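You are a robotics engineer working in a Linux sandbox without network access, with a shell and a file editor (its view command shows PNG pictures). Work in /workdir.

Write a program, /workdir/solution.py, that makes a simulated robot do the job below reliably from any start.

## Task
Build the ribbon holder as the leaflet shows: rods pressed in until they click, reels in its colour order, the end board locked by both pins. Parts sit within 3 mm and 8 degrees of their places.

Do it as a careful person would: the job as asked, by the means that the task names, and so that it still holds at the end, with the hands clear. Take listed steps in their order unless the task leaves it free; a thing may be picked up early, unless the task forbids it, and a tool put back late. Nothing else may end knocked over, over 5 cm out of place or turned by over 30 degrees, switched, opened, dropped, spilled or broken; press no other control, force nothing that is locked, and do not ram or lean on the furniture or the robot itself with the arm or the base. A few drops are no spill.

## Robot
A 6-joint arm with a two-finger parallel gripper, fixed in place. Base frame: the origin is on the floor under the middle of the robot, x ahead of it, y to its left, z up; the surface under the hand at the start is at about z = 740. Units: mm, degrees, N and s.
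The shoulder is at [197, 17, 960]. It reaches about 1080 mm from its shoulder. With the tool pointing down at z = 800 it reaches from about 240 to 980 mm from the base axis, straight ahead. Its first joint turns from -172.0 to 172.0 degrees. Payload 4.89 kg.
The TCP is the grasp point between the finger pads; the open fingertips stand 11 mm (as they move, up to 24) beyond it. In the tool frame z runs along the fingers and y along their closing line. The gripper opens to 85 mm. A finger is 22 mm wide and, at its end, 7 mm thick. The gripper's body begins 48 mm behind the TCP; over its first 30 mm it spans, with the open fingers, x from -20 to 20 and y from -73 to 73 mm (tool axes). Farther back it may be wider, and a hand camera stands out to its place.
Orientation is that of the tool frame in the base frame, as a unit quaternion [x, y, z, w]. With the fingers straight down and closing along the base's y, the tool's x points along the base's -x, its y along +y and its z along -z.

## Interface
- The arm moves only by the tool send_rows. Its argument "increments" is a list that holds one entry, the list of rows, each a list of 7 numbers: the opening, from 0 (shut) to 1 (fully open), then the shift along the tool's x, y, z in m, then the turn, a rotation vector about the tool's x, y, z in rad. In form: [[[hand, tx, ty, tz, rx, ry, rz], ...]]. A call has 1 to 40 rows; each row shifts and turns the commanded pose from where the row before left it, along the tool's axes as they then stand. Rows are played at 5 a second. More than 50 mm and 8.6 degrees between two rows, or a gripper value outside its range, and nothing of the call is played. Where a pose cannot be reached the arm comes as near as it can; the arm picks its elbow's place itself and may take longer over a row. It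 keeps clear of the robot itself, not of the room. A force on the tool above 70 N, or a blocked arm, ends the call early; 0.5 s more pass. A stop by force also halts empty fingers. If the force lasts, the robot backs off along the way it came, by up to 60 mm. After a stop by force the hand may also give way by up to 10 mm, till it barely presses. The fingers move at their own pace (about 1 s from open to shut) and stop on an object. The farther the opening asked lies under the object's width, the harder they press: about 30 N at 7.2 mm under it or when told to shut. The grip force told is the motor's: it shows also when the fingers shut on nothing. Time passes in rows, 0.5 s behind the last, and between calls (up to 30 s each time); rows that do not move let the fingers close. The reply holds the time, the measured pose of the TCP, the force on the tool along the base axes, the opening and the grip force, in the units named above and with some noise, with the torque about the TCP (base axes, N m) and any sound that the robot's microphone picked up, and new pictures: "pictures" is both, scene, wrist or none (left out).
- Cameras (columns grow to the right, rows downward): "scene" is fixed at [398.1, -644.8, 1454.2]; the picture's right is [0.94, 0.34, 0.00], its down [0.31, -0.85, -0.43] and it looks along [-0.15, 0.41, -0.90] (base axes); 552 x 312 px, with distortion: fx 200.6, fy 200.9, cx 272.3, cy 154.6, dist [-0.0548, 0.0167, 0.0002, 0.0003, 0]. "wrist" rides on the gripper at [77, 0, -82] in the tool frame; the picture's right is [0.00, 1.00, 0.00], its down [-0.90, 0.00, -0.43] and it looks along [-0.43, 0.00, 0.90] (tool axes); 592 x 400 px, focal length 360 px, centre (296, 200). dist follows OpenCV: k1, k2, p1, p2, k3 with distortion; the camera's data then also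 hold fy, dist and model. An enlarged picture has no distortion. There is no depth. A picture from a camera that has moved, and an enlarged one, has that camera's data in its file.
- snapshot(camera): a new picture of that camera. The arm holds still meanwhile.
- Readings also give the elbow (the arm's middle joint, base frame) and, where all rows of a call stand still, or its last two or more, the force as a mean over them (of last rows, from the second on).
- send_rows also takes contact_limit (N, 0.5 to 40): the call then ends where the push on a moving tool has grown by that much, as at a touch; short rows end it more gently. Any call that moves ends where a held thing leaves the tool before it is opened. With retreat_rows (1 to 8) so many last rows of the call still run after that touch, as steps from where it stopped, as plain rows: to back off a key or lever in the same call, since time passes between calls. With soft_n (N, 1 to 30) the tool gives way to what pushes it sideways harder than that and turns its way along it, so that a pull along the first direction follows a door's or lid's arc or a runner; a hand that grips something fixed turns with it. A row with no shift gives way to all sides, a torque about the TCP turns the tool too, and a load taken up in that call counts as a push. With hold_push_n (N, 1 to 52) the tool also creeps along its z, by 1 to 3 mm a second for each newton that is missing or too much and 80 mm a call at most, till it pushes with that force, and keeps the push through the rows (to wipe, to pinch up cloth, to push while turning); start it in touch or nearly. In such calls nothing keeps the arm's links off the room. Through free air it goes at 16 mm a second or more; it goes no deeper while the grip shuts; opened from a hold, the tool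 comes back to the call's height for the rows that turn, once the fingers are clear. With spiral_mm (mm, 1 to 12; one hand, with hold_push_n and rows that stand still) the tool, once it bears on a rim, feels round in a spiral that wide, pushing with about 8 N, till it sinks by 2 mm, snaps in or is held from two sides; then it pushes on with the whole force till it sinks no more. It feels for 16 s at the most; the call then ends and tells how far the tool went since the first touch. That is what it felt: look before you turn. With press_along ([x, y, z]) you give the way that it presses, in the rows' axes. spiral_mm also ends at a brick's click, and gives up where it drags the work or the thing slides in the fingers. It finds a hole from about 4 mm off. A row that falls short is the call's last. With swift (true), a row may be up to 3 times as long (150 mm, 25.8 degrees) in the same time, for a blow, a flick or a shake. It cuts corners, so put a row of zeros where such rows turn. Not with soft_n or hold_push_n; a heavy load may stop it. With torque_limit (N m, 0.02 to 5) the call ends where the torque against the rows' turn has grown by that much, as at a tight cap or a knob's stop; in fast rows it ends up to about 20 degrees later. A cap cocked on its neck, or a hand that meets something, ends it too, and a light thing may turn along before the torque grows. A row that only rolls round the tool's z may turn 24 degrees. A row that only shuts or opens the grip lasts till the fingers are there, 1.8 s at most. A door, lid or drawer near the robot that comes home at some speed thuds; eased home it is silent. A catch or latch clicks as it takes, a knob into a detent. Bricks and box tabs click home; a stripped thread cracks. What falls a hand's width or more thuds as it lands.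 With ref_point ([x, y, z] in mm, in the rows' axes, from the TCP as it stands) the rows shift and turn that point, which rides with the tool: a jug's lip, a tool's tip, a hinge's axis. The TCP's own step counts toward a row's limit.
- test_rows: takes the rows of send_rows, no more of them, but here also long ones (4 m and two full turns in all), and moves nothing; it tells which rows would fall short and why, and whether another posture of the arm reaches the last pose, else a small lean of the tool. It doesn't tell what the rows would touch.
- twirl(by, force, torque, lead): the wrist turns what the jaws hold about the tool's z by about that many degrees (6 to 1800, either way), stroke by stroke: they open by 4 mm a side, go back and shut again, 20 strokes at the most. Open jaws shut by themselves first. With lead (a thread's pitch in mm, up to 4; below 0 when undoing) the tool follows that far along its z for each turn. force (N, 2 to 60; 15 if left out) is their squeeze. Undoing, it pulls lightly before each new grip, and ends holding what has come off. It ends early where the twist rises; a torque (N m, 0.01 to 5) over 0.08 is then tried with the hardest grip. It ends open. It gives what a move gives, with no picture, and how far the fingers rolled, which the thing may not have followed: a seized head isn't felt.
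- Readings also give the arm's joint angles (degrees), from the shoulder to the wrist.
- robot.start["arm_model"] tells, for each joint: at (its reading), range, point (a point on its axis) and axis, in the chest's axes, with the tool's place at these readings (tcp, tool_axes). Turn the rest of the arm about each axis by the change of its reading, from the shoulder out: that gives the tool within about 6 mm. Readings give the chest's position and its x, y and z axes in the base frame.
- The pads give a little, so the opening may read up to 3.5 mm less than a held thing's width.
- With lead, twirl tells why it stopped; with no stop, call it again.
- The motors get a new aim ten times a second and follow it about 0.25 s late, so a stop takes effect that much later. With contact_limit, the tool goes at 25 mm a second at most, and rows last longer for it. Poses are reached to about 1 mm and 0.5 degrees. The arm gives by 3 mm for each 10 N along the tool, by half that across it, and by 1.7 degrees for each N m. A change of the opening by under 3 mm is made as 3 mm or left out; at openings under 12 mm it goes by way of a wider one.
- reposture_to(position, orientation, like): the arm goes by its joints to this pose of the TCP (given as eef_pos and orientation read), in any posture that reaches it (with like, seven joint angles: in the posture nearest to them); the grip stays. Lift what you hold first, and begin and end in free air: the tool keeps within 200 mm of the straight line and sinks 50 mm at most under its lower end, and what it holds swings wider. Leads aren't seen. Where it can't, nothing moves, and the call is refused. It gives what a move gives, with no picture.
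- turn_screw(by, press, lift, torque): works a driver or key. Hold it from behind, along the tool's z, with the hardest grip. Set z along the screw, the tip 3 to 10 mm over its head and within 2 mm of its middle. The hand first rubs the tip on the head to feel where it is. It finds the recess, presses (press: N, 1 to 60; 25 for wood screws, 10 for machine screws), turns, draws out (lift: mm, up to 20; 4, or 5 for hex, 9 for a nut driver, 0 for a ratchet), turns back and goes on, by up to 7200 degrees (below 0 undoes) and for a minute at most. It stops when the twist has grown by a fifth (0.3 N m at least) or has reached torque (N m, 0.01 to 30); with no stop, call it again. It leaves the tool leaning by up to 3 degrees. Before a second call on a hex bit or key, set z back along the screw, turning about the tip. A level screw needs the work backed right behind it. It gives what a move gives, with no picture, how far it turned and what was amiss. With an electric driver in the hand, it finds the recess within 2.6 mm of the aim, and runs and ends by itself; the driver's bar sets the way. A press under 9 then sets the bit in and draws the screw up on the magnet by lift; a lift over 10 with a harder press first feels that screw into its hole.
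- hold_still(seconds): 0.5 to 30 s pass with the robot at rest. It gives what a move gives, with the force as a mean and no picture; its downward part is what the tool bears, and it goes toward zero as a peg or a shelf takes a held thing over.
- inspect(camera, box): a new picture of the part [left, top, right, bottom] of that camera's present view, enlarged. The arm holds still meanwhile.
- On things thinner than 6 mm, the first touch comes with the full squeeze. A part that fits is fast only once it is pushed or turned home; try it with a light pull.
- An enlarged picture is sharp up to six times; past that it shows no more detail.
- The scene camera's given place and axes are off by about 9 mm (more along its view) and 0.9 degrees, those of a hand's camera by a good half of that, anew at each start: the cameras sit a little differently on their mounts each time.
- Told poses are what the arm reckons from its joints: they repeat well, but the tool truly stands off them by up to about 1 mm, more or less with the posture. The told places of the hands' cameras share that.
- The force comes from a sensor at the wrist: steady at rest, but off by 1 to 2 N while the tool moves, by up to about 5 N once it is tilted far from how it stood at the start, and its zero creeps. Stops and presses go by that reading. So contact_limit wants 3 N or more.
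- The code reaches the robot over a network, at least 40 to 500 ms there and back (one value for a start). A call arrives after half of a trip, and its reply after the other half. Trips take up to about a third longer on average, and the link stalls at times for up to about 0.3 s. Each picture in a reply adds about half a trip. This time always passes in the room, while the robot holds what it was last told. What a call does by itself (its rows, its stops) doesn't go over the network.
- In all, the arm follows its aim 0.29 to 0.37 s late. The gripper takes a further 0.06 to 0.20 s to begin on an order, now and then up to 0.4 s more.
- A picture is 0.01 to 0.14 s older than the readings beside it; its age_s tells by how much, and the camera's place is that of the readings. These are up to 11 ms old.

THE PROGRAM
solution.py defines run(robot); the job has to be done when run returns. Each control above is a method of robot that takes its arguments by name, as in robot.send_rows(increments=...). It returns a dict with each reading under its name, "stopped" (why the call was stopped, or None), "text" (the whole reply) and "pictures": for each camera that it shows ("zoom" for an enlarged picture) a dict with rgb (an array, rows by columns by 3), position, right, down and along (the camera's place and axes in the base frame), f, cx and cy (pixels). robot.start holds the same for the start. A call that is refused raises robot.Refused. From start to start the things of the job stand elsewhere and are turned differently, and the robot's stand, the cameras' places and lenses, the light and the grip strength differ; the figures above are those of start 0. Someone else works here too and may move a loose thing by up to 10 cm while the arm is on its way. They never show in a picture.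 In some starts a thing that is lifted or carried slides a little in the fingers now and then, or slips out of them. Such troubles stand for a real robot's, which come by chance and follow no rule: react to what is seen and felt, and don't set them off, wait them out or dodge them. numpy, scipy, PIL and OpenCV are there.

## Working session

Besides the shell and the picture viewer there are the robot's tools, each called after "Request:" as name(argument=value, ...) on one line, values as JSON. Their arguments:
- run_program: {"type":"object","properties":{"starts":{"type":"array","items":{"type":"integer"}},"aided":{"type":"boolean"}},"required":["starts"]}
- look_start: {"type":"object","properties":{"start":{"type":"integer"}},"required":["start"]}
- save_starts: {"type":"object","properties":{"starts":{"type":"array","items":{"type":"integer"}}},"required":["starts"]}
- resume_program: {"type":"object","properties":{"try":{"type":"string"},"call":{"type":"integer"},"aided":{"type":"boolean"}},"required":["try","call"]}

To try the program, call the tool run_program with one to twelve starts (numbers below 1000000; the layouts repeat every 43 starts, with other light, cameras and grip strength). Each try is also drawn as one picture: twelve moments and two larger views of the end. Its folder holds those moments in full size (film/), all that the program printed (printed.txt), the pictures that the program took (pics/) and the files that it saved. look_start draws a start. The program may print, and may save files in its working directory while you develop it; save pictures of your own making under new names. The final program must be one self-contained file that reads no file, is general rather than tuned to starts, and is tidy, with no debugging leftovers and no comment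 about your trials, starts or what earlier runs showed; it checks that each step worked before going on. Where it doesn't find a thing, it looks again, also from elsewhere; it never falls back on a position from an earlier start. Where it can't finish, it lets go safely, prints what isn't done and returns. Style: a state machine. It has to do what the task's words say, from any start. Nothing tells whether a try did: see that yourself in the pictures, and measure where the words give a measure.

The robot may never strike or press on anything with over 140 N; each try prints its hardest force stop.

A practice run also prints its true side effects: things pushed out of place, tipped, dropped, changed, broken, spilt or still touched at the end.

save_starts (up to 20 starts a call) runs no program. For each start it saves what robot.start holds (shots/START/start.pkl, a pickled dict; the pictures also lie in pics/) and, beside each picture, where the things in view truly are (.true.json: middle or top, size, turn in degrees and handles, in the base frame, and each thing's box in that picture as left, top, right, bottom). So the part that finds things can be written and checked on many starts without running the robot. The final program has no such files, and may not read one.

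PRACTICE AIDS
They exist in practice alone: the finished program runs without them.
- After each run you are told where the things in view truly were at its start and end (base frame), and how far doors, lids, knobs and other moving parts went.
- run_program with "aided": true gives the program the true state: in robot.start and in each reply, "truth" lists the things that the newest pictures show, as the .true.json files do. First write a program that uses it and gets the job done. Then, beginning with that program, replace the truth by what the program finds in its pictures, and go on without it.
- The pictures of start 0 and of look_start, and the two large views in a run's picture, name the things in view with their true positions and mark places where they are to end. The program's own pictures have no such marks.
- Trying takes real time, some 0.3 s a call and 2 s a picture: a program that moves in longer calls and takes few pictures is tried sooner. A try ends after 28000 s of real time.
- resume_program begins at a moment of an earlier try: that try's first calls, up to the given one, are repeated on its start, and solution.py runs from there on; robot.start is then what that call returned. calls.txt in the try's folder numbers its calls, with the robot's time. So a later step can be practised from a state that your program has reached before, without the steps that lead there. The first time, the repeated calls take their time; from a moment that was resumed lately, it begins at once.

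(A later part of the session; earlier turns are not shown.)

```bash
cd /workdir && sed -n 520,1150p solution.py
```

```text
            allowed = (last[0] - first[0]) - (last[5] - first[5])
            yaw = allowed + wrap(yaw - allowed)
        level = Pose(goal.p, rot_z(-yaw) @ goal.R)
        distance, tilt = start.gap(level)
        round_base = np.hypot(*(a + b)[:2]) / 2 < 380 and abs(sweep) > 30
        if round_base:
            distance += np.radians(abs(sweep)) * np.hypot(*b[:2]) / 2
        count = int(np.ceil(max(distance / pace, np.hypot(tilt, yaw) / 7.5, 1e-6)))
        poses = []
        for share in np.arange(1, count + 1) / count:
            pose = start.toward(level, share)
            if round_base:
                pose.p = centre + rot_z(sweep * share) @ (a + share * (rot_z(-sweep) @ b - a))
            poses.append(Pose(pose.p, rot_z(yaw * share) @ pose.R))
        return poses

    def feel(self, goal, limit, pace=5.0, pictures="none", **options):
        """Goes slowly straight to goal. Returns False where it met something first."""
        start = self.aim
        if self.play(self.steps(start, goal, pace), 1, pictures, contact_limit=limit, **options):
            return True
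        if "on the row's line" in (self.stopped or ""):
            way = goal.p - start.p
            self.aim = start.toward(goal, (self.pose.p - start.p) @ way / max(way @ way, 1e-6))
        return False

    def grip(self, opening, pictures="none"):
        self.opening, self.held_width = float(np.clip(opening, 0, FULL_OPENING)), None
        self.play([self.aim], 1, pictures)


# ---------------------------------------------------------------- pictures

class Lens:
    """What is learnt about the hand camera: how it really sits, and its colour cast."""

    def __init__(self):
        self.mount = Pose()
        self.balance = np.ones(3, np.float32)


class Shot:
    """One picture of the hand camera."""

    def __init__(self, picture, tool, opening, lens):
        self.lens, self.tool, self.opening = lens, tool, opening
        U, _, V = np.linalg.svd(np.array([picture[name] for name in ("right", "down", "along")], float).T)
        self.told = Pose(tool.at(CAMERA.p), U @ V)
        self.f, self.centre = picture["f"], np.array([picture["cx"], picture["cy"]]) - 0.5
        self.rgb = cv2.GaussianBlur(np.asarray(picture["rgb"], np.float32), (0, 0), 0.8)
        self.size = np.array(self.rgb.shape[1::-1])
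        self.colours = {}
        self.open_view = np.ones(self.rgb.shape[:2], np.uint8)
        for piece in finger_pieces(opening):
            hull = cv2.convexHull(np.clip(self.project(tool.at(loft(piece, (2, 2, 2)))), -5000, 5000).astype(np.int32))
            cv2.fillConvexPoly(self.open_view, hull, 0)
        self.open_view = cv2.erode(self.open_view, np.ones((5, 5), np.uint8))

    @property
    def camera(self):
        return self.told * self.lens.mount

    def project(self, points):
        q = self.camera.local(points)
        return self.f * q[..., :2] / np.maximum(q[..., 2:], 1.0) + self.centre

    def rays(self, pixels):
        flat = (np.asarray(pixels, float) - self.centre) / self.f
        return np.concatenate([flat, np.ones_like(flat[..., :1])], -1) @ self.camera.R.T

    def on_level(self, pixels, z):
        rays, eye = self.rays(pixels), self.camera.p
        return eye + rays * (z - eye[2]) / np.minimum(rays[..., 2:], -1e-3)

    def scale(self, point):
        """Pixels to a millimetre at that point."""
        return self.f / max(self.camera.local(point)[2], 1.0)

    def sample(self, image, pixels):
        pixels = np.asarray(pixels, np.float32)
        flat = pixels.reshape(len(pixels), -1, 2)
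        values = cv2.remap(image, flat[..., 0], flat[..., 1], cv2.INTER_LINEAR, borderMode=cv2.BORDER_REPLICATE)
        return values.reshape(pixels.shape[:-1] + image.shape[2:])

    def shows(self, pixels, border=3):
        inside = np.all((pixels > border) & (pixels < self.size - 1 - border), -1)
        column, row = np.clip(np.round(pixels), 0, self.size - 1).astype(int).T
        return inside & (self.open_view[row, column] > 0)

    def colour(self, name):
        """How much each pixel is of that colour, from 0 to 1."""
        if name not in self.colours:
            hue, saturation, value = cv2.split(cv2.cvtColor(self.rgb * self.lens.balance, cv2.COLOR_RGB2HSV))
            self.colours[name] = likeness(name, hue, saturation, value).astype(np.float32)
        return self.colours[name]

    def whiteness(self, points):
        return self.sample(self.colour("white"), self.project(points)).mean()


def ramp(values, low, high):
    return np.clip((values - low) / (high - low), 0, 1)


# colour: middle hue, half range of the hue, least saturation
HUES = {"purple": (270, 22, 0.32), "orange": (18, 6.5, 0.66), "pink": (335, 13, 0.32), "red": (358, 10, 0.52),
        "yellow": (43, 7, 0.7), "green": (135, 35, 0.28), "blue": (224, 20, 0.35), "wood": (32, 12, 0.2),
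        "glossy red": (0, 17, 0.22)}


def likeness(name, hue, saturation, value):
    if name == "white":
        return ramp(saturation, 0.34, 0.22) * ramp(value, 50, 90)
    if name == "bright white":
        return ramp(saturation, 0.17, 0.1) * ramp(value, 80, 110)
    if name == "pale wood":
        return 2.5 * np.log(value + 10) + 3 * likeness("wood", hue, saturation, value)
    middle, half, least = HUES[name]
    return (ramp(np.abs(wrap(hue - middle)), half + 3, half - 3) * ramp(saturation, least - 0.08, least + 0.08)
            * ramp(value, 14, 30))


# ---------------------------------------------------------------- fitting a shape to pictures

class Matches:
    """Points of a shape (in its own frame) and the picture lines that they should lie on."""

    def __init__(self, shot, points, normals, targets, weights):
        self.shot, self.points, self.normals, self.targets, self.weights = shot, points, normals, targets, weights


def visible_edges(shot, shape, pose, others=(), count=180):
    """Evenly spread points of the edges that the shot shows: points, pixels, outward normals, is outline."""
    eye = pose.local(shot.camera.p)
    sight = unit(eye - shape.start)
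    left, right = (shape.left * sight).sum(1), (shape.right * sight).sum(1)
    facing = np.minimum(left, right)
    outline = ((left * right <= 0) & (left != right)) | ((shape.style == RIM) & (facing > 0.25))
    chosen = np.flatnonzero(outline | ((shape.style == CREASE) & (facing > 0.15)))
    along = shot.project(pose.at(shape.end[chosen])) - shot.project(pose.at(shape.start[chosen]))
    lengths = np.minimum(np.linalg.norm(along, axis=1), 600) * np.where(shape.style[chosen] == RIM, 2.5, 1) + 1e-6
    ends = np.cumsum(lengths)
    marks = (np.arange(count) + 0.5) / count * ends[-1]
    k = np.searchsorted(ends, marks)
    edge, share = chosen[k], 1 - (ends[k] - marks) / lengths[k]
    points = shape.start[edge] + share[:, None] * (shape.end[edge] - shape.start[edge])
    world = pose.at(points)
    pixels, normals = shot.project(world), unit(along[k][:, ::-1] * (1, -1))
    outward = shot.project(pose.at(points + 0.2 * unit(shape.outward[edge]))) - pixels
    normals *= np.where((outward * normals).sum(1) < 0, -1, 1)[:, None]
    depths = np.r_[1.5, 3, 5, np.arange(8, 110, 5.0)]
    to_eye = unit(shot.camera.p - world)[:, None] * depths[:, None]
    clear = distance_to([shape.at(pose), *others], world[:, None] + to_eye, 1.0).min(1) > -0.25
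    backed = (shape.style[edge] == SMOOTH) & (shape.at(pose).distance(world[:, None] - to_eye[:, :8]).min(1) < -0.6)
    keep = clear & ~backed & shot.shows(pixels)
    return points[keep], pixels[keep], normals[keep], outline[edge][keep]


def find_edges(shot, colour, pixels, normals, outline, reach):
    """Offsets along the normals to the likeliest edges, and how plain each is (0 to 1)."""
    offsets = np.arange(-reach - 2.5, reach + 2.51, 0.5)
    lines = pixels[:, None] + normals[:, None] * offsets[:, None]
    rgb, member = shot.sample(shot.rgb, lines), shot.sample(shot.colour(colour), lines)
    slope = np.linalg.norm(rgb[:, 2:] - rgb[:, :-2], axis=2)[:, 3:-3] / np.sqrt(rgb[:, 4:-4].mean(2) / 128 + 0.1)
    drop = np.clip(member[:, :-8] - member[:, 8:], -0.2, 1)
    fitting = np.where(outline[:, None], 0.25 + 0.75 * drop, 0.6)
    peak = (slope[:, 1:-1] >= slope[:, :-2]) & (slope[:, 1:-1] > slope[:, 2:])
    offsets = offsets[5:-5]
    score = np.minimum(slope, 40 + slope / 5)[:, 1:-1] * fitting[:, 1:-1] * np.exp(-0.5 * (offsets / reach) ** 2) * peak
    rows, k = np.arange(len(pixels)), score.argmax(1)
    a, b, c = slope[rows, k], slope[rows, k + 1], slope[rows, k + 2]
    found = offsets[k] + 0.25 * np.clip((a - c) / np.minimum(a - 2 * b + c, -1e-6), -1, 1)
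    return found, ramp(b, 3, 9) * (score[rows, k] > 0) * np.clip(2 * fitting[rows, k + 1], 0.1, 1)


def match_edges(shot, shape, pose, others, reach):
    points, pixels, normals, outline = visible_edges(shot, shape, pose, others)
    if not len(points):
        return Matches(shot, points, normals, pixels, np.zeros(0))
    offsets, plain = find_edges(shot, shape.edge_colour, pixels, normals, outline, reach)
    return Matches(shot, points, normals, pixels + normals * offsets[:, None], plain * np.where(outline, 1, 0.5))


class Guess:
    """A pose with how far it may be off: shifts (mm) along and turns (degrees) about the axes of basis."""

    def __init__(self, pose, shifts, turns, basis=np.eye(3)):
        self.pose, self.basis = pose, basis
        self.spread = np.r_[shifts, np.radians(turns)]


MOUNT_SPREAD = np.r_[7, 7, 7, np.radians([0.8, 0.8, 0.8])]


def improve(pose, guess, matches, slack, lens=None):
    """One robust least squares step on the pose and, with lens, on the camera's mount."""
    size = 6 if lens is None else 12
    off = np.r_[(pose.p - guess.pose.p) @ guess.basis, rotvec_of(pose.R @ guess.pose.R.T) @ guess.basis]
    spread = guess.spread
    if lens is not None:
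        off, spread = np.r_[off, lens.mount.p, rotvec_of(lens.mount.R)], np.r_[spread, MOUNT_SPREAD]
    H, g = np.diag(1 / spread ** 2), off / spread ** 2
    for m in matches:
        camera, world = m.shot.camera, pose.at(m.points)
        q = camera.local(world)
        miss = ((m.shot.project(world) - m.targets) * m.normals).sum(1)
        pull = m.shot.f / q[:, 2:] * np.c_[m.normals, -(m.normals * q[:, :2]).sum(1) / q[:, 2]]
        in_room = pull @ camera.R.T
        J = np.c_[in_room @ guess.basis, np.cross(world - pose.p, in_room) @ guess.basis, -pull, np.cross(pull, q)][:, :size]
        weights = m.weights / (1 + (miss / slack) ** 2) / slack ** 2 * min(1.0, 60.0 / max(len(miss), 1))
        H, g = H + (J.T * weights) @ J, g + (J.T * weights) @ miss
    step = -np.linalg.solve(H, g)
    if lens is not None:
        lens.mount = lens.mount * Pose(step[6:9], turn(step[9:]))
    return Pose(pose.p + guess.basis @ step[:3], turn(guess.basis @ step[3:6]) @ pose.R)


def fit_edges(shots, shape, guess, reaches, others=(), start=None, lens=None):
    """Draws the shape's edges on to those in the shots, searching less far each round."""
    pose = guess.pose if start is None else start
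    for reach in reaches:
        matches = [match_edges(shot, shape, pose, others, reach) for shot in shots]
        for slack in (reach / 2, reach / 4, reach / 5):
            pose = improve(pose, guess, matches, max(slack, 0.4), lens)
    return pose


def support(shot, shape, pose, others=(), within=1.3):
    """The share of the shape's visible outline that the shot bears out, and the share that is in view."""
    _, pixels, normals, outline = visible_edges(shot, shape, pose, others)
    if outline.sum() < 8:
        return 0.0, 0.0
    offsets, plain = find_edges(shot, shape.edge_colour, pixels[outline], normals[outline], outline[outline], 2.5)
    return float(np.mean(plain * (np.abs(offsets) < within))), len(pixels) / 180.0


# ---------------------------------------------------------------- finding the holder

def dark_spots(shot, level):
    """Places on a level where the picture shows a dark spot of a pin hole's size on white."""
    grey = shot.rgb.mean(2)
    width = int(18 * shot.f / (shot.camera.p[2] - level)) | 1
    around = cv2.morphologyEx(grey, cv2.MORPH_CLOSE, cv2.getStructuringElement(cv2.MORPH_ELLIPSE, (width, width)))
    _, _, stats, middles = cv2.connectedComponentsWithStats(((grey < 0.55 * around) & (around > 80)).astype(np.uint8))
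    ring = 11 * np.c_[np.cos(np.arange(12) * np.pi / 6), np.sin(np.arange(12) * np.pi / 6), np.zeros(12)]
    spots = []
    for (_, _, w, h, area), middle in zip(stats[1:], middles[1:]):
        spot = shot.on_level(middle, level)
        across = 12 * shot.scale(spot)
        if 0.5 * across < max(w, h) < 1.5 * across and area > 0.45 * w * h:
            if shot.whiteness(spot + ring) > 0.7:
                spots.append(spot)
    return spots


def find_holder(shot):
    """The holder's pose from its two pin holes and its white plate, or None."""
    spots = dark_spots(shot, TABLE_Z + PLATE_TOP)
    inside = grid(np.arange(70, 150, 10), np.arange(-48, 49, 12), [PLATE_TOP])
    outside = np.r_[grid(np.arange(90, 150, 10), (-96, 96), [0]), grid([170], np.arange(-60, 61, 15), [0])]
    best, best_support = None, 0.55
    for a in spots:
        for b in spots:
            if abs(np.linalg.norm(a - b) - 2 * PIN_Y) > 9:
                continue
            R = rot_z(heading(a - b) - 90)
            pose = Pose((a + b) / 2 - R @ (PIN_X, 0, PLATE_TOP), R)
            if shot.whiteness(pose.at(inside)) > 0.75 and shot.whiteness(pose.at(outside)) < 0.5:
                pose = fit_edges([shot], HOLDER, Guess(pose, (8, 8, 8), (0.5, 0.5, 4)), (6, 4, 3, 2))
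                share, _ = support(shot, HOLDER, pose)
                if share > best_support:
                    best, best_support = pose, share
    return best


def reel_bearing(picture, centre):
    """The heading, from the arm's base, at which the room camera sees most purple and pink, or None."""
    rgb = cv2.GaussianBlur(np.asarray(picture["rgb"], np.float32), (0, 0), 0.8)
    hue, saturation, value = cv2.split(cv2.cvtColor(rgb, cv2.COLOR_RGB2HSV))
    rows, columns = np.nonzero((hue > 250) & (hue < 340) & (saturation > 0.3) & (value > 50))
    rays = (np.outer((columns - picture["cx"]) / picture["f"], picture["right"])
            + np.outer((rows - picture["cy"]) / picture["f"], picture["down"]) + picture["along"])
    rays = rays[rays[:, 2] < -0.1]
    points = picture["position"] + rays * (TABLE_Z + 40 - picture["position"][2]) / rays[:, 2:] - centre
    points = points[np.hypot(points[:, 0], points[:, 1]) < 1100]
    return float(np.median(heading(points.T))) if len(points) > 5 else None


def white_balance(shots, holder):
    """Gains that make the holder's plate grey."""
    plate = holder.at(grid(np.arange(40, 150, 10), np.arange(-48, 49, 12), [PLATE_TOP]))
    seen = np.concatenate([shot.sample(shot.rgb, shot.project(plate))[shot.shows(shot.project(plate))] for shot in shots])
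    seen = seen[np.argsort(seen.max(1))[:len(seen) // 2]]
    return np.median(seen.mean(1, keepdims=True) / seen, axis=0).astype(np.float32)
< truncated lines 295-377 >
...ess, reaches, others)


def settle(shots, shape, pose, others, reaches=(6, 4, 3, 2), height=None):
    """Fits a part that rests on something to the shots; height is how far it may rise or sink."""
    height = height or (6.0 if len(shots) > 1 or shape.kind in ("reel", "board") else 0.5)
    pose = levelled(shape, pose)
    if shape is ROD:
        guess = Guess(pose, (0.5, 6, height), (0.1, 0.2, 4), rot_z(heading(pose.R[:, 0])))
    else:
        on_end = shape is not BOARD and abs(pose.R[2, 0]) > 0.7
        guess = Guess(pose, (6, 6, height), (0.3, 0.3, 0.01 if on_end else 12))
    return fit_edges(shots, shape, guess, reaches, others)


def sighting(shot, shape, pose, others, fallen, reaches=(6, 4, 3, 2)):
    pose = (fit_freely if fallen else settle)([shot], shape, pose, others, reaches)
    return np.prod(borne_out(shot, shape, pose, others)), pose


def attitudes(shape, fallen):
    """The heights over the table at which a round part is sought, each with the axes that it may have there."""
    half, radius = shape.corners[:, 0].max(), shape.radius
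    lying = [rot_z(yaw) for yaw in range(0, 360 if shape is PIN else 180, 12)]
    if not fallen:
        return [(half + 2, [STANDING]), (radius + 5, lying)]
    leaning = [rot_z(yaw) @ rot_y(-lift) for lift, step in ((25, 18), (50, 24), (72, 45)) for yaw in range(0, 360, step)]
    return [(level, lying + leaning + [STANDING]) for level in ((8, 22, 36) if shape is PIN else (16, 34, 56, 84, 112))]


def find_round(shot, shape, others, hidden, fallen):
    """Reels or pins of the shape's colour, as (support, pose)."""
    size = shape.radius * shot.f / (shot.camera.p[2] - TABLE_Z - shape.radius)
    most = 22 if shape is PIN or fallen else 12
    outlines = [outline for outline in patches(shot, shape.colour, 1, 0.3 * size ** 2, hidden)
                if cv2.contourArea(outline.astype(np.float32)) < most * size ** 2]
    maps = surface_maps(shot, shape.colour, size / shape.radius) if outlines else None
    sightings = []
    for outline in outlines[:3]:
        middle = outline.mean(0)
        for level, ways in attitudes(shape, fallen):
            place = shot.on_level(middle, TABLE_Z + level)
            fits = [(*match_surface(shot, shape, Pose(place, R), maps, 0.9 * shape.radius), R) for R in ways]
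            for score, shift, R in sorted(fits, key=lambda fit: -fit[0])[:1 + fallen]:
                if score > 0.55 - 0.1 * fallen:
                    start = Pose(shot.on_level(middle + shift, TABLE_Z + level), R)
                    share, pose = sighting(shot, shape, start, others, fallen)
                    sightings.append((share * min(1.0, score / 0.75), pose))
    return sightings


def silhouettes(shot, placed, margin):
    """The pixels that the placed shapes cover."""
    mask = np.zeros(shot.rgb.shape[:2], np.uint8)
    for shape, pose in placed:
        for solid in shape.solids:
            points = pose.at(solid.corners())
            if shot.camera.local(points)[:, 2].min() > 5:
                cv2.fillConvexPoly(mask, cv2.convexHull(np.clip(shot.project(points), -4000, 4000).astype(np.int32)), 1)
    return cv2.dilate(mask, np.ones((2 * margin + 1,) * 2, np.uint8)) > 0


def find_board(shot, others, hidden):
    """The end board, standing upright, from the white of its top, as (support, pose)."""
    scale = shot.f / (shot.camera.p[2] - TABLE_Z)
    sightings = []
    for outline in patches(shot, "bright white", 3, 500 * scale ** 2, hidden)[:5]:
        for level in (0, 15):
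            middle, sides, angle = cv2.minAreaRect(shot.on_level(outline, TABLE_Z + level + 72)[:, :2].astype(np.float32))
            if 95 < max(sides) < 180 and min(sides) < 40:
                pose = Pose((*middle, TABLE_Z + level + 36), rot_z(angle if sides[0] < sides[1] else angle + 90))
                sightings.append(sighting(shot, BOARD, pose, others, False, (12, 8, 5, 3, 2)))
    return sightings


def holes(shot, hidden):
    """The middles of the dark spots that the shot shows on white."""
    white = cv2.medianBlur((shot.colour("white") > 0.5).astype(np.uint8), 3)
    outlines, nesting = cv2.findContours(white, cv2.RETR_CCOMP, cv2.CHAIN_APPROX_NONE)
    size = shot.f / (shot.camera.p[2] - TABLE_Z - 30)
    middles = [np.array(cv2.minAreaRect(outline)[0]) for k, outline in enumerate(outlines)
               if nesting[0, k, 3] >= 0 and 30 * size ** 2 < cv2.contourArea(outline) < 600 * size ** 2]
    return [middle for middle in middles if not hidden[int(middle[1]), int(middle[0])]]


def find_fallen_board(shot, others, hidden):
    """The end board, lying anyhow, from its two holes and the white round them, as (support, pose)."""
    border = np.linspace(BOARD_OUTLINE, np.roll(BOARD_OUTLINE, 1, 0), 6, endpoint=False).reshape(-1, 2)
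    inside = np.c_[np.full(len(border), 6), border * (0.95, 0.9)]
    outside = np.c_[np.zeros(len(border)), border * (1.1, 1.25)]
    eye, spots, sightings = shot.camera.p, holes(shot, hidden), []
    for a, b in [(a, b) for a in spots for b in spots if a is not b]:
        ways = []
        for slope, roll in grid(np.arange(-30, 31, 10), np.arange(0, 360, 12)):
            first = shot.on_level(a, TABLE_Z + 30)
            second = shot.on_level(b, TABLE_Z + 30 + 2 * ROD_Y * np.sin(np.radians(slope)))
            middle = eye + ((first + second) / 2 - eye) * 2 * ROD_Y / np.linalg.norm(second - first)
            R = squared(unit(second - first), UP) @ rot_z(-90) @ rot_y(roll)
            pose = Pose(middle - R @ (6, 0, 2), R)
            if R[:, 0] @ unit(eye - middle) > 0.15 and -12 < BOARD.bottom(pose) - TABLE_Z < 90:
                ways.append((shot.whiteness(pose.at(inside)) - shot.whiteness(pose.at(outside)), pose))
        for score, pose in sorted(ways, key=lambda way: -way[0])[:3]:
            if score > 0.3:
                sightings.append(sighting(shot, BOARD, pose, others, True, (12, 8, 5, 3, 2)))
    return sightings


def bar_sides(picture, valid):
    """For each pixel of a plan view (1 mm a pixel): how much it darkens 5 mm to both sides, across the rows."""
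    slope = cv2.Sobel(picture, cv2.CV_32F, 0, 1) / 8 * valid
    rising, falling = (cv2.dilate(sign * slope, np.ones((3, 1), np.uint8)) for sign in (1, -1))
    return np.clip(np.minimum(np.roll(rising, 5, 0), np.roll(falling, -5, 0)) / 0.045, 0, 1)


def rod_candidates(shot, level, hidden):
    middle = shot.on_level(shot.centre - (0, 40), level)
    half = int(np.clip(0.9 * np.linalg.norm(shot.camera.p - middle), 150, 330))
    plan = grid(np.arange(-half, half), np.arange(-half, half), [0])[:, [1, 0, 2]]
    pixels = shot.project(middle + plan)
    usable = (cv2.dilate(shot.colour("wood"), np.ones((5, 5), np.uint8)) > 0.3) & ~hidden
    valid = shot.shows(pixels) & (shot.sample(usable.astype(np.float32), pixels.reshape(2 * half, -1, 2)).ravel() > 0.5)
    picture = shot.sample(shot.colour("pale wood") / 2.5, pixels.reshape(2 * half, -1, 2))
    valid = valid.reshape(picture.shape).astype(np.float32)
    found = []
    for yaw in range(0, 180, 3):
        M = cv2.getRotationMatrix2D((half, half), yaw, 1.0)
        sides = bar_sides(*(cv2.warpAffine(image, M, picture.shape) for image in (picture, valid)))
        beyond = cv2.blur(sides, (25, 1))
        scores = cv2.blur(sides, (125, 1)) - 0.4 * np.maximum(np.roll(beyond, 88, 1), np.roll(beyond, -88, 1))
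        for _ in range(3):
            _, score, _, (x, y) = cv2.minMaxLoc(scores)
            scores[max(y - 10, 0):y + 11, max(x - 100, 0):x + 101] = 0
            found.append((score, Pose(middle + rot_z(yaw) @ (x - half, y - half, 0), rot_z(yaw))))
    chosen = []
    for score, pose in sorted(found, key=lambda item: -item[0]):
        if score > 0.55 and all(ROD.at(other).distance(pose.p) > 10 for _, other in chosen):
            chosen.append((score, pose))
    return chosen[:4]


def centre_rod(shot, pose):
    """Shifts a rod along itself to where the shot shows its sides."""
    strip = pose.at(grid(np.arange(-14, 15), np.arange(-120, 121), [0])[:, [1, 0, 2]])
    picture = shot.sample(shot.colour("pale wood") / 2.5, shot.project(strip).reshape(29, -1, 2))
    sides = (bar_sides(picture, 1.0)[13:16].max(0) - 0.5) * shot.shows(shot.project(strip)).reshape(29, -1)[14]
    pattern = np.r_[-np.ones(12), np.zeros(6), np.ones(125), np.zeros(6), -np.ones(12)]
    scores = np.correlate(sides, pattern, "valid")
    return pose * Pose((np.flatnonzero(scores > scores.max() - 0.7).mean() - len(scores) // 2, 0, 0))


def end_contrast(shot, pose, shifts):
    """For each shift of a rod along itself: how plainly the shot shows the outlines of both its ends."""
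    points, _, normals, _ = visible_edges(shot, ROD, pose, count=500)
    ends = (points[:, 0] < -55) | (points[:, 0] > 62)
    if not ends.any():
        return np.zeros(len(shifts))
    pixels = shot.project(pose.at(points[ends] + shifts[:, None, None] * (1, 0, 0)))
    shade = np.log(shot.rgb.mean(2) + 10)
    inner, outer = (shot.sample(shade, pixels + side * 1.5 * normals[ends]) for side in (-1, 1))
    seen = shot.shows(pixels.reshape(-1, 2)).reshape(inner.shape)
    weights = np.where(np.abs(points[ends, 0]) > 65, 2.0, 1.0) * np.where(np.abs(points[ends, 0] + 55.5) < 0.1, 3.0, 1.0)
    return ((ramp(np.abs(inner - outer), 0.01, 0.12) - 0.4) * seen) @ weights * shot.scale(pose.p) / 100


def align_rod(shots, pose, trust):
    """Slides a rod along itself, either way round, to where the shots show its ends; trust favours the given pose."""
    shifts = np.arange(-16, 16.1, 0.5)
    ways = [pose, pose * Pose(R=rot_z(180))]
    scores = np.array([sum(end_contrast(shot, way, shifts) for shot in shots) for way in ways])
    scores[0] += trust * (1 + np.exp(-0.5 * (shifts / 4) ** 2))
    way, shift = np.unravel_index(scores.argmax(), scores.shape)
    return ways[way] * Pose((shifts[shift], 0, 0))


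def find_rods(shot, shots, hidden):
    """Rods, each with its ends at the heights that the other shots bear out, as (score, pose)."""
    sightings, heights = [], grid(*[np.arange(6, 70, 2.0)] * 2)
    unlikely = 0.0015 * np.abs(heights[:, 0] - heights[:, 1]) + 0.001 * np.abs(heights.mean(1) - 20)
    for score, pose in rod_candidates(shot, TABLE_Z + 26, hidden):
        a, b = (shot.on_level(np.tile(pixel, (len(heights), 1)), TABLE_Z + heights[:, [k]])
                for k, pixel in enumerate(shot.project(pose.at([(-50, 0, 0), (50, 0, 0)]))))
        views = [roundness(other, a, b) for other in shots if other is not shot]
        k = (sum(((plain - 0.3) * seen).mean(1) for plain, seen in views) - unlikely).argmax()
        sightings.append((score, centre_rod(shot, Pose((a[k] + b[k]) / 2, squared(unit(b[k] - a[k]), UP)))))
    return sightings


def find_leaflet(shots, holder):
    """The leaflet's pose from the white of its printed side against the table, or None."""
    def on_face(xs, heights):
        x, z = grid(xs, heights).T
        return np.c_[x, -96 + z * (RIDGE[0] + 96) / RIDGE[1], z]

    along = np.linspace(-200, 200, 11)
    inside = np.r_[on_face(along, [5]), on_face((-203, 203), (20, 50, 80, 120))]
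    outside = np.r_[grid(along, [-104], [0]), on_face((-219, 219), (5, 20, 50, 80))]
    points, signs = np.r_[inside, outside], np.r_[np.ones(len(inside)), -np.ones(len(outside))]
    maps = [(shot.colour("white") - 0.5) * ~silhouettes(shot, [(HOLDER, holder)], 4) * shot.open_view for shot in shots]
    maps = [cv2.copyMakeBorder(image[1:-1, 1:-1].astype(np.float32), 1, 1, 1, 1, cv2.BORDER_CONSTANT) for image in maps]
    places, best, best_score = grid(np.arange(-180, 330, 12), np.arange(160, 420, 8), [0]), None, 8.0
    for yaw in np.arange(-24, 25, 3):
        room = holder.at(places[:, None] + points @ rot_z(yaw).T)
        scores = sum(shot.sample(image, shot.project(room)) for shot, image in zip(shots, maps)) @ signs
        if scores.max() > best_score:
            best, best_score = holder * Pose(places[scores.argmax()], rot_z(yaw)), scores.max()
    if best is None:
        return None
    return fit_edges(shots, LEAFLET, Guess(best, (12, 12, 0.5), (0.1, 0.1, 4)), (10, 6, 4), [HOLDER.at(holder)])


# ---------------------------------------------------------------- finding a part in the fingers

def edge_contrast(shot, shape, pose, shifts, others=()):
    """For each shift of the shape: how much the picture changes across its edges, from 0 to 1."""
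    points, _, normals, outline = visible_edges(shot, shape, pose, others, 120)
    if len(points) < 8:
        return np.zeros(len(shifts))
    pixels = shot.project(pose.at(points) + shifts[:, None])
    sides = pixels - 2 * normals, pixels + 2 * normals
    inner, outer = (shot.sample(shot.rgb, side) for side in sides)
    contrast = ramp(np.linalg.norm(inner - outer, axis=2) / np.sqrt((inner + outer).mean(2) / 256 + 0.1), 4, 30)
    drop = np.subtract(*(shot.sample(shot.colour(shape.edge_colour), side) for side in sides))
    contrast *= np.where(outline, 0.4 + 0.6 * np.clip(drop, 0, 1), 0.7)
    return np.where(shot.shows(pixels.reshape(-1, 2)).reshape(contrast.shape), contrast, 0.3).mean(1)


def agreement(shot, shape, pose, others):
    """How closely the shape's edges lie on those of the picture, from 0 to 1."""
    _, pixels, normals, outline = visible_edges(shot, shape, pose, others)
    if len(pixels) < 12:
        return 0.0
    offsets, plain = find_edges(shot, shape.edge_colour, pixels, normals, outline, 2.5)
    if shape.skin is not None:
        plain -= outline * shot.sample(shot.colour(shape.edge_colour), pixels + 4 * normals)
    return float(np.average(plain * np.exp(-0.5 * (offsets / 0.8) ** 2), weights=np.where(outline, 1, 0.5)))


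def search_in_hand(shot, shape, expected, along, deep, pitch):
    """The best fit of a part in the fingers, as (agreement, pose), given how far it may lie off the expected pose."""
    axes = shot.tool.R
    shaded = [Body([Box((-90, -20, -20), (12, 20, 40))], shot.tool)] if shape is ROD else []
    shifts = grid(np.arange(-3, 3.01, 0.8 / along) * along, (-0.6, 0.6), np.arange(-int(3 * deep), int(3 * deep) + 1))
    peaks = []
    for angle in 2.0 * np.arange(-int(1.5 * pitch), int(1.5 * pitch) + 1):
        pose = Pose(expected.p, turn(axes[:, 1] * np.radians(angle)) @ expected.R)
        unlikely = (shifts[:, 0] / along) ** 2 + (shifts[:, 2] / deep) ** 2 + (angle / pitch) ** 2
        scores = edge_contrast(shot, shape, pose, shifts @ axes.T, shaded) - 0.005 * unlikely
        peaks.append((scores.max(), pose.shifted(axes @ shifts[scores.argmax()])))
    guess = Guess(expected, (along, 1.5, deep), (0.7, pitch, 0.7), axes)
    starts = [expected] + [pose for _, pose in sorted(peaks, key=lambda peak: -peak[0])[:4]]
    fits = [fit_edges([shot], shape, guess, (4, 3, 2), shaded, start) for start in starts]
    return max(((agreement(shot, shape, pose, shaded), pose) for pose in fits), key=lambda fit: fit[0])


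# kind: how far off it may have been taken, across the fingers, and how much better a slid pose has to fit
```

```bash
cd /workdir && sed -n 1150,1560p solution.py
```

```text
# kind: how far off it may have been taken, across the fingers, and how much better a slid pose has to fit
TAKEN = {"rod": (6, 0.025), "reel": (2, 0.03), "board": (4, 0.08), "pin": (3, 0.09)}


def find_in_hand(shot, shape, expected):
    """How a part lies in the fingers, as (agreement, pose): much as it was taken, unless it has plainly slid."""
    along, margin = TAKEN[shape.kind]
    fits = []
    for way in [expected] + [expected * Pose(R=rot_z(180))] * (shape is ROD):
        share, slid = search_in_hand(shot, shape.close_up, way, 6, 4, 8)
        fits += [search_in_hand(shot, shape.close_up, way, along, 0.6, 0.5), (share - margin, slid)]
    return max(fits, key=lambda fit: fit[0])


# ---------------------------------------------------------------- what is where

# The rest's frame: x points to the slot in which the board stands; the rods lie in grooves, their pegs the other way.
REST_SOLIDS = [Box((-100, -88, 0), (100, 88, 15)), Box((0, -70, 0), (13, 16, 31)), Box((-69, -70, 0), (-56, 16, 31)),
               Box((56, -68, 0), (88, -42, 28)), Box((56, 42, 0), (88, 68, 28))]
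REST_SLOT = Pose((72, 0, 0))
REST_GROOVES = [Pose((-26.5, y, 31), rot_z(-1.5)) for y in (-2, -54)]
CRADLE_SOLIDS = [Box((-120, -80, 0), (120, 80, 14))]

# kind: how high over the table its lowest point may be: on the table, in its seat, on a plate
LEVELS = {"rod": (0, 25, 14.5), "reel": (0, 9, 14.5), "board": (0, 15, 14), "pin": (0, 5, 14.5)}
# kind: the share of its outline that a picture has to bear out
PROOF = {"rod": 0.66, "reel": 0.45, "board": 0.45, "pin": 0.45}


def alike(shape, a, b):
    """Whether two poses of a part are much the same."""
    axes = np.abs(np.diag(a.R.T @ b.R)) if shape is not PIN else np.diag(a.R.T @ b.R)
    return np.linalg.norm(a.p - b.p) < 5 and axes[0] > 0.985 and (shape is not BOARD or a.R[:, 2] @ b.R[:, 2] > 0.985)


class Thing:
    """A part that has been seen, with the shots that show it where it now is."""

    def __init__(self, shape, pose, shots=(), trust=0.0):
        self.shape, self.pose, self.shots, self.trust = shape, pose, list(shots), trust

    @property
    def body(self):
        return self.shape.at(self.pose)


class Room:
    """The holder, the leaflet, the rest, the cradle and the parts, as last seen."""

    def __init__(self, holder):
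        self.holder, self.leaflet, self.rest, self.cradle = holder, None, None, None
        self.loose, self.mounted = [], []
        self.cells = self.bare = None

    def bodies(self, without=None):
        bodies = [HOLDER.at(self.holder)] + [thing.body for thing in self.loose + self.mounted if thing is not without]
        bodies += [LEAFLET.at(self.leaflet)] if self.leaflet else []
        bodies += [Body(CRADLE_SOLIDS, self.cradle)] if self.cradle else []
        return bodies + ([Body(REST_SOLIDS, self.rest)] if self.rest else [])

    def note_table(self, shots):
        """Notes which cells of a plan of the table some shot shows to be bare wood."""
        self.cells = self.holder.at(grid(np.arange(-400, 600, 10), np.arange(-300, 400, 10), [0]))
        self.bare = np.zeros(len(self.cells), bool)
        for shot in shots:
            pixels = shot.project(self.cells)
            self.bare |= (shot.sample(shot.colour("wood"), pixels) > 0.5) & shot.shows(pixels)

    def free_spots(self, point):
        """Places on the table with room round them, apart from each other; those near the point come first."""
        free = self.bare & (distance_to(self.bodies(), self.cells + 8 * UP) > 5)
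        space = 10 * distance_transform_edt(np.pad(free.reshape(100, -1), 1))[1:-1, 1:-1].ravel()
        spots = [point * (1, 1, 0) + TABLE_Z * UP]
        for k in np.argsort(np.linalg.norm(self.cells - point, axis=1) / 10 - np.minimum(space, 120)):
            if space[k] > 60 and np.linalg.norm(spots - self.cells[k], axis=1).min() > 70:
                spots.append(self.cells[k])
        return spots[1:]

    def note_cradle(self):
        """The cradle is known from the reels that lie in it."""
        poses = [thing.pose for thing in self.loose if thing.shape.kind == "reel"]
        if len(poses) > 3:
            along = sum(pose.R[:, 0] * np.sign(pose.R[:, 0] @ self.holder.R[:, 0]) for pose in poses)
            self.cradle = Pose((*np.mean([pose.p[:2] for pose in poses], 0), TABLE_Z), rot_z(heading(along)))

    def note_rest(self, board, shots):
        """The rest is known from the board in its slot; adds the rods that the shots show in its grooves."""
        if board.R[2, 2] < 0.95 or BOARD.bottom(board) < TABLE_Z + 8:
            return
        R = rot_z(heading(board.R[:, 0]) + (0 if board.R[:, 0] @ self.holder.R[:, 0] > 0 else 180))
        self.rest = Pose((*board.p[:2], TABLE_Z), R) * REST_SLOT.inv()
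        for groove in REST_GROOVES:
            others = self.bodies()
            pose = settle(shots, ROD, self.rest * groove, others, (8, 6, 4, 3, 2), 1.0)
            showing = [shot for shot in shots if np.prod(borne_out(shot, ROD, pose, others)) > 0.55]
            if showing:
                self.loose.append(Thing(ROD, pose, showing, trust=2.0))

    def sightings(self, shot, shots, shape, fallen):
        """Where one of the shots may show a part of that shape that is not yet accounted for, as (support, pose)."""
        known = [(thing.shape, thing.pose) for thing in self.loose + self.mounted
                 if thing.shape.colour == shape.colour or shape is ROD]
        printed = silhouettes(shot, [(LEAFLET, self.leaflet)] if self.leaflet else [], 2)
        hidden = silhouettes(shot, known, 3) | printed
        if shape is ROD:
            return find_rods(shot, shots, hidden)
        if shape is not BOARD:
            return find_round(shot, shape, self.bodies(), hidden, fallen)
        found = find_board(shot, self.bodies(), hidden | silhouettes(shot, [(HOLDER, self.holder)], 3))
        return found + (find_fallen_board(shot, self.bodies(), hidden) if fallen else [])

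    def has_room(self, shape, pose):
        """Whether a part can lie there. The slats of the reels' cradle look like rods, so it is ruled out for them."""
        if shape is ROD and self.cradle and Body(CRADLE_SOLIDS, self.cradle).distance(pose.p) < 30:
            return False
        taken = [HOLDER.at(self.holder)] + [thing.body for thing in self.loose + self.mounted]
        core = pose.at(np.outer(np.linspace(-0.8, 0.8, 11), (shape.corners[:, 0].max(), 0, 0)))
        in_rest = self.rest and np.mean(Body(REST_SOLIDS, self.rest).distance(core) < 3) > 0.45 and shape is ROD
        return -5 < shape.bottom(pose) - TABLE_Z < 90 and distance_to(taken, core).min() > 0 and not in_rest

    def discover(self, shape, shots, fallen=False):
        """Adds the part of that shape that the shots bear out best, if there is one, to the loose ones."""
        others, best, best_score = self.bodies(), None, 0.05 if shape is ROD else 0.15
        candidates = [found for shot in shots for found in self.sightings(shot, shots, shape, fallen)]
        tried = []
        for share, start in sorted(candidates, key=lambda found: -found[0]):
            if share < 0.45 - 0.1 * fallen or len(tried) > 16 or any(alike(shape, start, other) for other in tried):
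                continue
            showing = [shot for shot in shots if borne_out(shot, shape, start, others)[1] > 0] or shots
            free = fit_freely(showing, shape, start, others, (10, 8, 6, 4, 3, 2)) if fallen else start
            poses = [settle(showing, shape, free, others, (8, 6, 4, 3, 2))] + [free] * askew(shape, free)
            tried += [start, free]
            for pose in poses:
                verdicts = [borne_out(shot, shape, pose, others) for shot in showing]
                score = sum((share - PROOF[shape.kind] - 0.04 * (pose is free)) * weight for share, weight in verdicts)
                score -= 0.1 * len(verdicts) * (shape is PIN and pose.R[2, 0] < 0.7 and not fallen)
                if score > best_score and self.has_room(shape, pose):
                    best_score = score
                    best = Thing(shape, pose, [shot for shot, (share, _) in zip(showing, verdicts) if share > 0.45])
        if best is not None:
            self.loose.insert(0 if fallen else len(self.loose), best)
        return best

    def grounded(self, shape, pose, shot):
        """The pose moved along the shot's line of sight to the height of what the part rests on, if one is near."""
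        levels = np.array(LEVELS[shape.kind], float)
        if shape is PIN and self.rest:
            on_rest = REST_SOLIDS[0].distance(self.rest.local(pose.p) * (1, 1, 0)) <= 0
            levels = np.delete(levels, 0 if on_rest else 1)
        rises = TABLE_Z + levels - shape.bottom(levelled(shape, pose))
        rise = rises[np.abs(rises).argmin()]
        return Pose(shot.on_level(shot.project(pose.p), pose.p[2] + rise), pose.R) if abs(rise) < 5.5 else pose

    def confirm(self, thing, shot):
        """Refines a part's pose with a new shot. Returns False where the shot shows that it is not there."""
        shape, others = thing.shape, self.bodies(thing)
        if borne_out(shot, shape, thing.pose, others)[1] == 0:
            return True
        shots = sorted(thing.shots, key=lambda old: np.linalg.norm(old.camera.p - thing.pose.p))[:3] + [shot]
        if askew(shape, thing.pose):
            joint = pose = fit_freely(shots, shape, thing.pose, others, (10, 6, 4, 3, 2))
        else:
            joint = settle(shots, shape, thing.pose, others, (10, 6, 4, 3, 2))
            pose = self.grounded(shape, joint, shot)
            plain = borne_out(shot, shape, pose, others)[1] == 1
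            pose = settle([shot] if plain else shots[-2:], shape, pose, others, (5, 3, 2), 0.2)
        if shape is ROD:
            pose = align_rod(shots, pose, thing.trust)
        share = max(borne_out(shot, shape, fit, others)[0] for fit in (joint, pose))
        if share < PROOF[shape.kind] - 0.06 * thing.trust * (shape is ROD):
            return False
        thing.pose, thing.shots = pose, [old for old in shots if borne_out(old, shape, pose, others)[0] > 0.4]
        return True

    def way_out(self, thing):
        """How a part has to be drawn along the rods before it can be lifted: it may be caught on one, or in its hole."""
        rods = [rod.pose.at(grid(np.arange(-60, 69, 4), [0], [0])) for rod in self.mounted if rod.shape is ROD]
        axes = np.concatenate(rods + [self.holder.at(grid([-6], (-ROD_Y, ROD_Y), [ROD_Z]))])
        passing = axes - np.arange(0, 41, 8)[:, None, None] * UP
        shifts = np.outer(np.arange(0, 150, 4), self.holder.R[:, 0])
        return next((shift for shift in shifts if thing.body.distance(passing - shift).min() > 7), shifts[0])

    def stands_proud(self, step, shot):
        """How far the shot shows a part short of its place along its way in, or None where it is not on that way."""
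        shape, others, out = step.shape, self.bodies(), -self.holder.R @ step.inward
        place = (self.holder * step.place).shifted(-1.0 * UP * (shape.kind == "reel"))
        length = ROD_END - step.place.p[0] + 8 if shape.kind == "reel" else 14
        shifts = np.arange(-3, length, 0.5)
        scores = edge_contrast(shot, shape, place, np.outer(shifts, out), others) - 0.001 * np.abs(shifts)
        start = place.shifted(shifts[scores.argmax()] * out)
        guess = Guess(start, 0.5 + 1.5 * np.abs(step.inward), (0.5, 0.5, 0.5), self.holder.R)
        pose = fit_edges([shot], shape, guess, (4, 3, 2), others)
        return float((pose.p - place.p) @ out) if np.prod(borne_out(shot, shape, pose, others)) > 0.45 else None


def clearance(bodies, points):
    """The least distance from the points to the bodies and the table."""
    return min(distance_to(bodies, points).min(), points[..., 2].min() - TABLE_Z)


# ---------------------------------------------------------------- the steps and the ways to hold their parts

class Step:
    """One part of the leaflet, with its place in the holder's frame."""

    def __init__(self, name, shape, place):
        self.name, self.shape, self.place = name, shape, place
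        self.inward = -UP if shape is PIN else np.array([-1.0, 0, 0])
        self.done = self.clicked = False
        self.tries = self.presses = 0
        self.lead = self.views = None
        self.searched, self.failed = [], []

    def follow(self, point):
        """Takes the point as where to look for the part next, unless it was twice sought there. Returns whether it did."""
        if sum(np.linalg.norm((point - spot)[:2]) < 45 for spot in self.searched) < 2:
            self.lead = point
        return self.lead is not None


def leaflet_steps():
    sides = ((1, "far"), (-1, "near"))
    pin_axes = np.array([[0, 0, 1], [0, -1, 0], [1, 0, 0]], float)
    return ([Step(name + " rod", ROD, Pose((ROD_END - 68.5, side * ROD_Y, ROD_Z))) for side, name in sides]
            + [Step(colour + " reel", reel_shape(colour, width), Pose((x, side * ROD_Y, ROD_Z)))
               for colour, width, side, x in REELS]
            + [Step("end board", BOARD, Pose((BOARD_X, 0, PLATE_TOP + 36)))]
            + [Step(name + " pin", PIN, Pose((PIN_X, side * PIN_Y, PLATE_TOP + 10.5), pin_axes)) for side, name in sides])


# kind: the opening on the part, before taking it, and after letting it go
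OPENINGS = {"rod": (12, 34, 24), "reel": (54, 70, 60), "board": (12, 30, 20), "pin": (17, 34, 25), "shut": (0, 0, 0)}


class Grasp:
    """A way to take a part: the tool's pose in the part's frame, the openings, and whether it serves to mount it."""

    def __init__(self, tool, on, wide, off, mounts):
        self.tool, self.on, self.wide, self.off, self.mounts = tool, on, wide, off, mounts


def hold(kind, R, point, depth, turned=False):
    """The tool's pose in the part's frame, with the fingertips that far past a point of the part."""
    return Pose(point + (depth - fingertip(OPENINGS[kind][0])) * R[:, 2], R @ rot_z(180 * turned))


def holds(kind):
    """The ways to hold a part for mounting it, as (cost, tool pose in the part's frame)."""
    if kind == "rod":
        return [(abs(pitch) / 10 + 3 * turned + (depth < 8) + abs(x - 1) / 6,
                 hold(kind, hand_down(180, pitch), (x, 0, 0), depth, turned))
                for pitch, depth, x, turned in grid((0, 12, -12, 25), (8.5, 4.5, 2.5), (1, -12, 15), (0, 1))]
    if kind == "reel":
        return [(abs(pitch - 22) / 8 + 3 * turned + (12 - depth) / 2 + x / 4,
                 hold(kind, hand_down(180, pitch), (x, 0, 0), depth, turned))
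                for pitch, depth, x, turned in grid((6, 14, 22, 30, 38, 46), (12, 7), (2, 4.5), (0, 1))]
    if kind == "board":
        return [(max(pitch / 4, -pitch / 10) + abs(y) / 10 + (19 - depth) / 2,
                 hold(kind, hand_down(90, pitch), (0, y, 36 - depth), 0))
                for pitch, depth, y in grid((0, 10, -10, 20, -20, 30, -30, 38, -38, 45, -45), (19, 15), (0, 8, -8))]
    return [(abs(lean - 18) / 6 + 3 * turned + z / 2 + (x + 2) / 3,
             hold(kind, hand_down(180, 90 - lean), (x, 0, z), 0, turned))
            for lean, x, z, turned in grid((12, 18, 24, 32, 45, 55), (-2, 2, 6), (0, 1.5, 3, 4.5), (0, 1))]


def pinch_places(shape):
    """Where a part can be pinched just to shift it, as (point, closing line, width) in its frame."""
    x, y, z = np.eye(3)
    if shape is BOARD:
        return ([(along * y, z, 72) for along in (0, -18, 18, -36, 36)]
                + [(point, x, 12) for point in grid([0], (-66, -18, 18, 66), (-26, 0, 22))])
    if shape.kind == "reel":
        width = 2 * shape.corners[:, 0].max()
        return [(0 * x, y, 54), (8 * x, y, 54), (0 * x, x, width), (14 * z, x, width)]
    if shape is ROD:
        return [(along * x, y, 12) for along in (0, -18, 18, -36, 36, 54)]
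    return [(3 * x, y, 17), (12 * x, y, 17), (6 * y, x, 43), (-6 * y, x, 43)]


def pinches(shape, pose):
    """The ways to pinch a part that lies at that pose, as (cost, tool pose in the part's frame, width)."""
    found = []
    for point, closing, width in pinch_places(shape):
        for side, lean, depth in grid((1, -1), (0, 22, -22, 45, -45), (12, 8, 5, 3)):
            if abs(pose.R[2] @ closing) < 0.45:
                plumb = squared(side * closing, -pose.R[2]) @ rot_z(-90)
                R = plumb @ rot_y(lean)
                tip = point + (depth - 11 * abs(np.sin(np.radians(lean)))) * plumb[:, 2]
                tool = Pose(tip - fingertip(width) * R[:, 2], R)
                ranks = [rank for rank, _ in restings(shape, tool.inv(), width)]
                cost = np.linalg.norm(point) / 12 + abs(lean) / 22 + (12 - depth) / 4
                found += [(cost + 8 * min(ranks), tool, width)] if ranks else []
    return found


def restings(shape, held, width):
    """The ways to set a part, so held, on the table, as (rank, pose over a spot); low ranks are easier to take anew."""
    x, y, z = np.eye(3)
    closing, fingers = held.R[1:]
    side = unit(fingers * (0, 1, 1))
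    downs = {"rod": [(0, side)], "pin": [(0, -x), (0.2, side)], "reel": [(0, side), (0.2, x), (0.2, -x)],
             "board": [(0, -z), (1, y), (1, -y), (2, x), (2, -x), (2, z)]}[shape.kind]
    found = []
    for rank, down in downs:
        if down @ fingers > 0.66 and abs(down @ closing) < 0.45:
            pose = Pose(R=squared(-UP, x) @ squared(down, closing).T)
            pose = pose.shifted(-shape.bottom(pose) * UP)
            found += [(rank, pose)] if (pose * held.inv()).at(hand_points(width))[:, 2].min() > -3.5 else []
    return found


def rise(tool, height):
    """The tool's pose that much higher, along a line between its pads."""
    return tool.shifted(height * unit(UP - tool.R[2, 1] * tool.R[:, 1]))


def likenesses(kind, pose, holder):
    """The poses that a part might as well be said to have, as (cost, pose)."""
    if kind == "board":
        return [(0.5 * (R[:, 0] @ holder.R[:, 0] > 0), Pose(pose.p, R)) for R in (pose.R, pose.R @ rot_z(180))]
    found = []
    for axis in (pose.R[:, 0], -pose.R[:, 0])[:1 + (kind == "reel")]:
        standing = abs(axis[2]) > 0.7
        R = squared(axis, holder.R[:, 0] if standing else UP)
        backward = 0 if standing else 1.5 * (1 - axis @ holder.R[:, 0])
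        rolls = np.arange(-165, 181, 15) if standing else np.arange(-20, 21, 10)
        found += [(backward + abs(roll) / (50 if standing else 6), Pose(pose.p, R @ rot_x(roll))) for roll in rolls]
    return found


def mountings(step, partway):
    """The poses, in the holder's frame, in which a part may be let go, the best first. A reel may be left partway on."""
    kind, outward = step.shape.kind, -np.sign(step.place.p[1])
    if kind == "board":
        return [step.place * Pose(R=rot_z(flip)) for flip in (180, 0)]
    rolls = {"rod": (0, 12, -12), "reel": (10, 0, 20, -10), "pin": (0, 12, -12, 24, -24)}[kind]
    shortfalls = (0, 3, 7, 12) if kind == "reel" and partway else (0,)
    return [step.place * Pose((short, 0, 0), rot_x(outward * roll)) for short in shortfalls for roll in rolls]


def way_in(shape, mounting):
    """Shifts from a part's place, in the holder's frame: where it is measured, and where it starts going in."""
    if shape is PIN:
        return np.array([12.0, 0, 22]), np.array([0.0, 0, 16])
    if shape is BOARD:
        return np.array([68.0, 0, 38]), np.array([26.0, 0, 7])
    ahead = 18.0 if shape is ROD else ROD_END + shape.corners[:, 0].max() + 4 - mounting.p[0]
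    return np.array([ahead + 8, 0, 0]), np.array([ahead, 0, 0])


def pusher(step):
    """The pose, in the holder's frame, in which the shut fingers touch a part that is in its place."""
    reach = step.shape.corners[:, 0].max()
    tip, pitch = {"rod": ((reach + 11, 0, -6), 8), "reel": ((reach + 11, 0, 11), 8),
                  "board": ((reach + 11, 0, -29), 14), "pin": ((4, 0, reach + 0.5), 8)}[step.shape.kind]
    return hold("shut", hand_down(180, pitch), step.place.p + tip, 0)


def viewpoint(target, distance, yaw, pitch):
    """The tool pose that has the target a little above the middle of the hand camera's picture."""
    R = hand_down(yaw, pitch)
    return Pose(target - R @ (distance * CAMERA.R @ unit((0, -0.1, 1)) + CAMERA.p), R)


# ---------------------------------------------------------------- the job

MOST_TRIES, MOST_BUMPS = 24, 8
# kind: how far a part may be seen to stand out of its place, and how often it is pressed if it stands out farther
SEATING = {"rod": (2.0, 1), "reel": (2.0, 4), "board": (1.5, 4), "pin": (2.0, 3)}
# what a fit raises where a picture shows too little of a shape
UNUSABLE_FIT = (ValueError, IndexError, cv2.error)


class NoWay(Exception):
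    """The arm has no clear way to a pose."""


class Job:
    """A state machine: each state is a method that returns the next state."""

    def __init__(self, robot):
        self.arm, self.lens = Arm(robot), Lens()
        self.steps, self.room = leaflet_steps(), None
        self.overview = []
        self.step = self.thing = self.grasp = self.held = self.mounting = self.site = None
        self.proud, self.jams, self.bumps = 0.0, 0, 0

    def run(self):
        state = self.seek_holder
        while state is not None:
            try:
                state = state()
            except Slipped:
                state = self.after_slip
            except (Bumped, NoWay, self.arm.robot.Refused, *UNUSABLE_FIT):
                state = self.after_bump

    # ------------------------------------------------------------ moving and looking

    def shot(self):
        return Shot(self.arm.reply["pictures"]["wrist"], self.arm.pose, self.arm.width, self.lens)

    def hand(self):
        """Points over the hand and what it holds, in the tool frame."""
        points = hand_points(max(self.arm.width, self.arm.opening))
        return points if self.held is None else np.r_[points, self.held.at(self.thing.shape.extremes)]

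    def arm_fits(self, pose):
        angles = self.arm.kinematics.solve(pose)
        if angles is None or self.room.leaflet is None:
            return angles is not None
```

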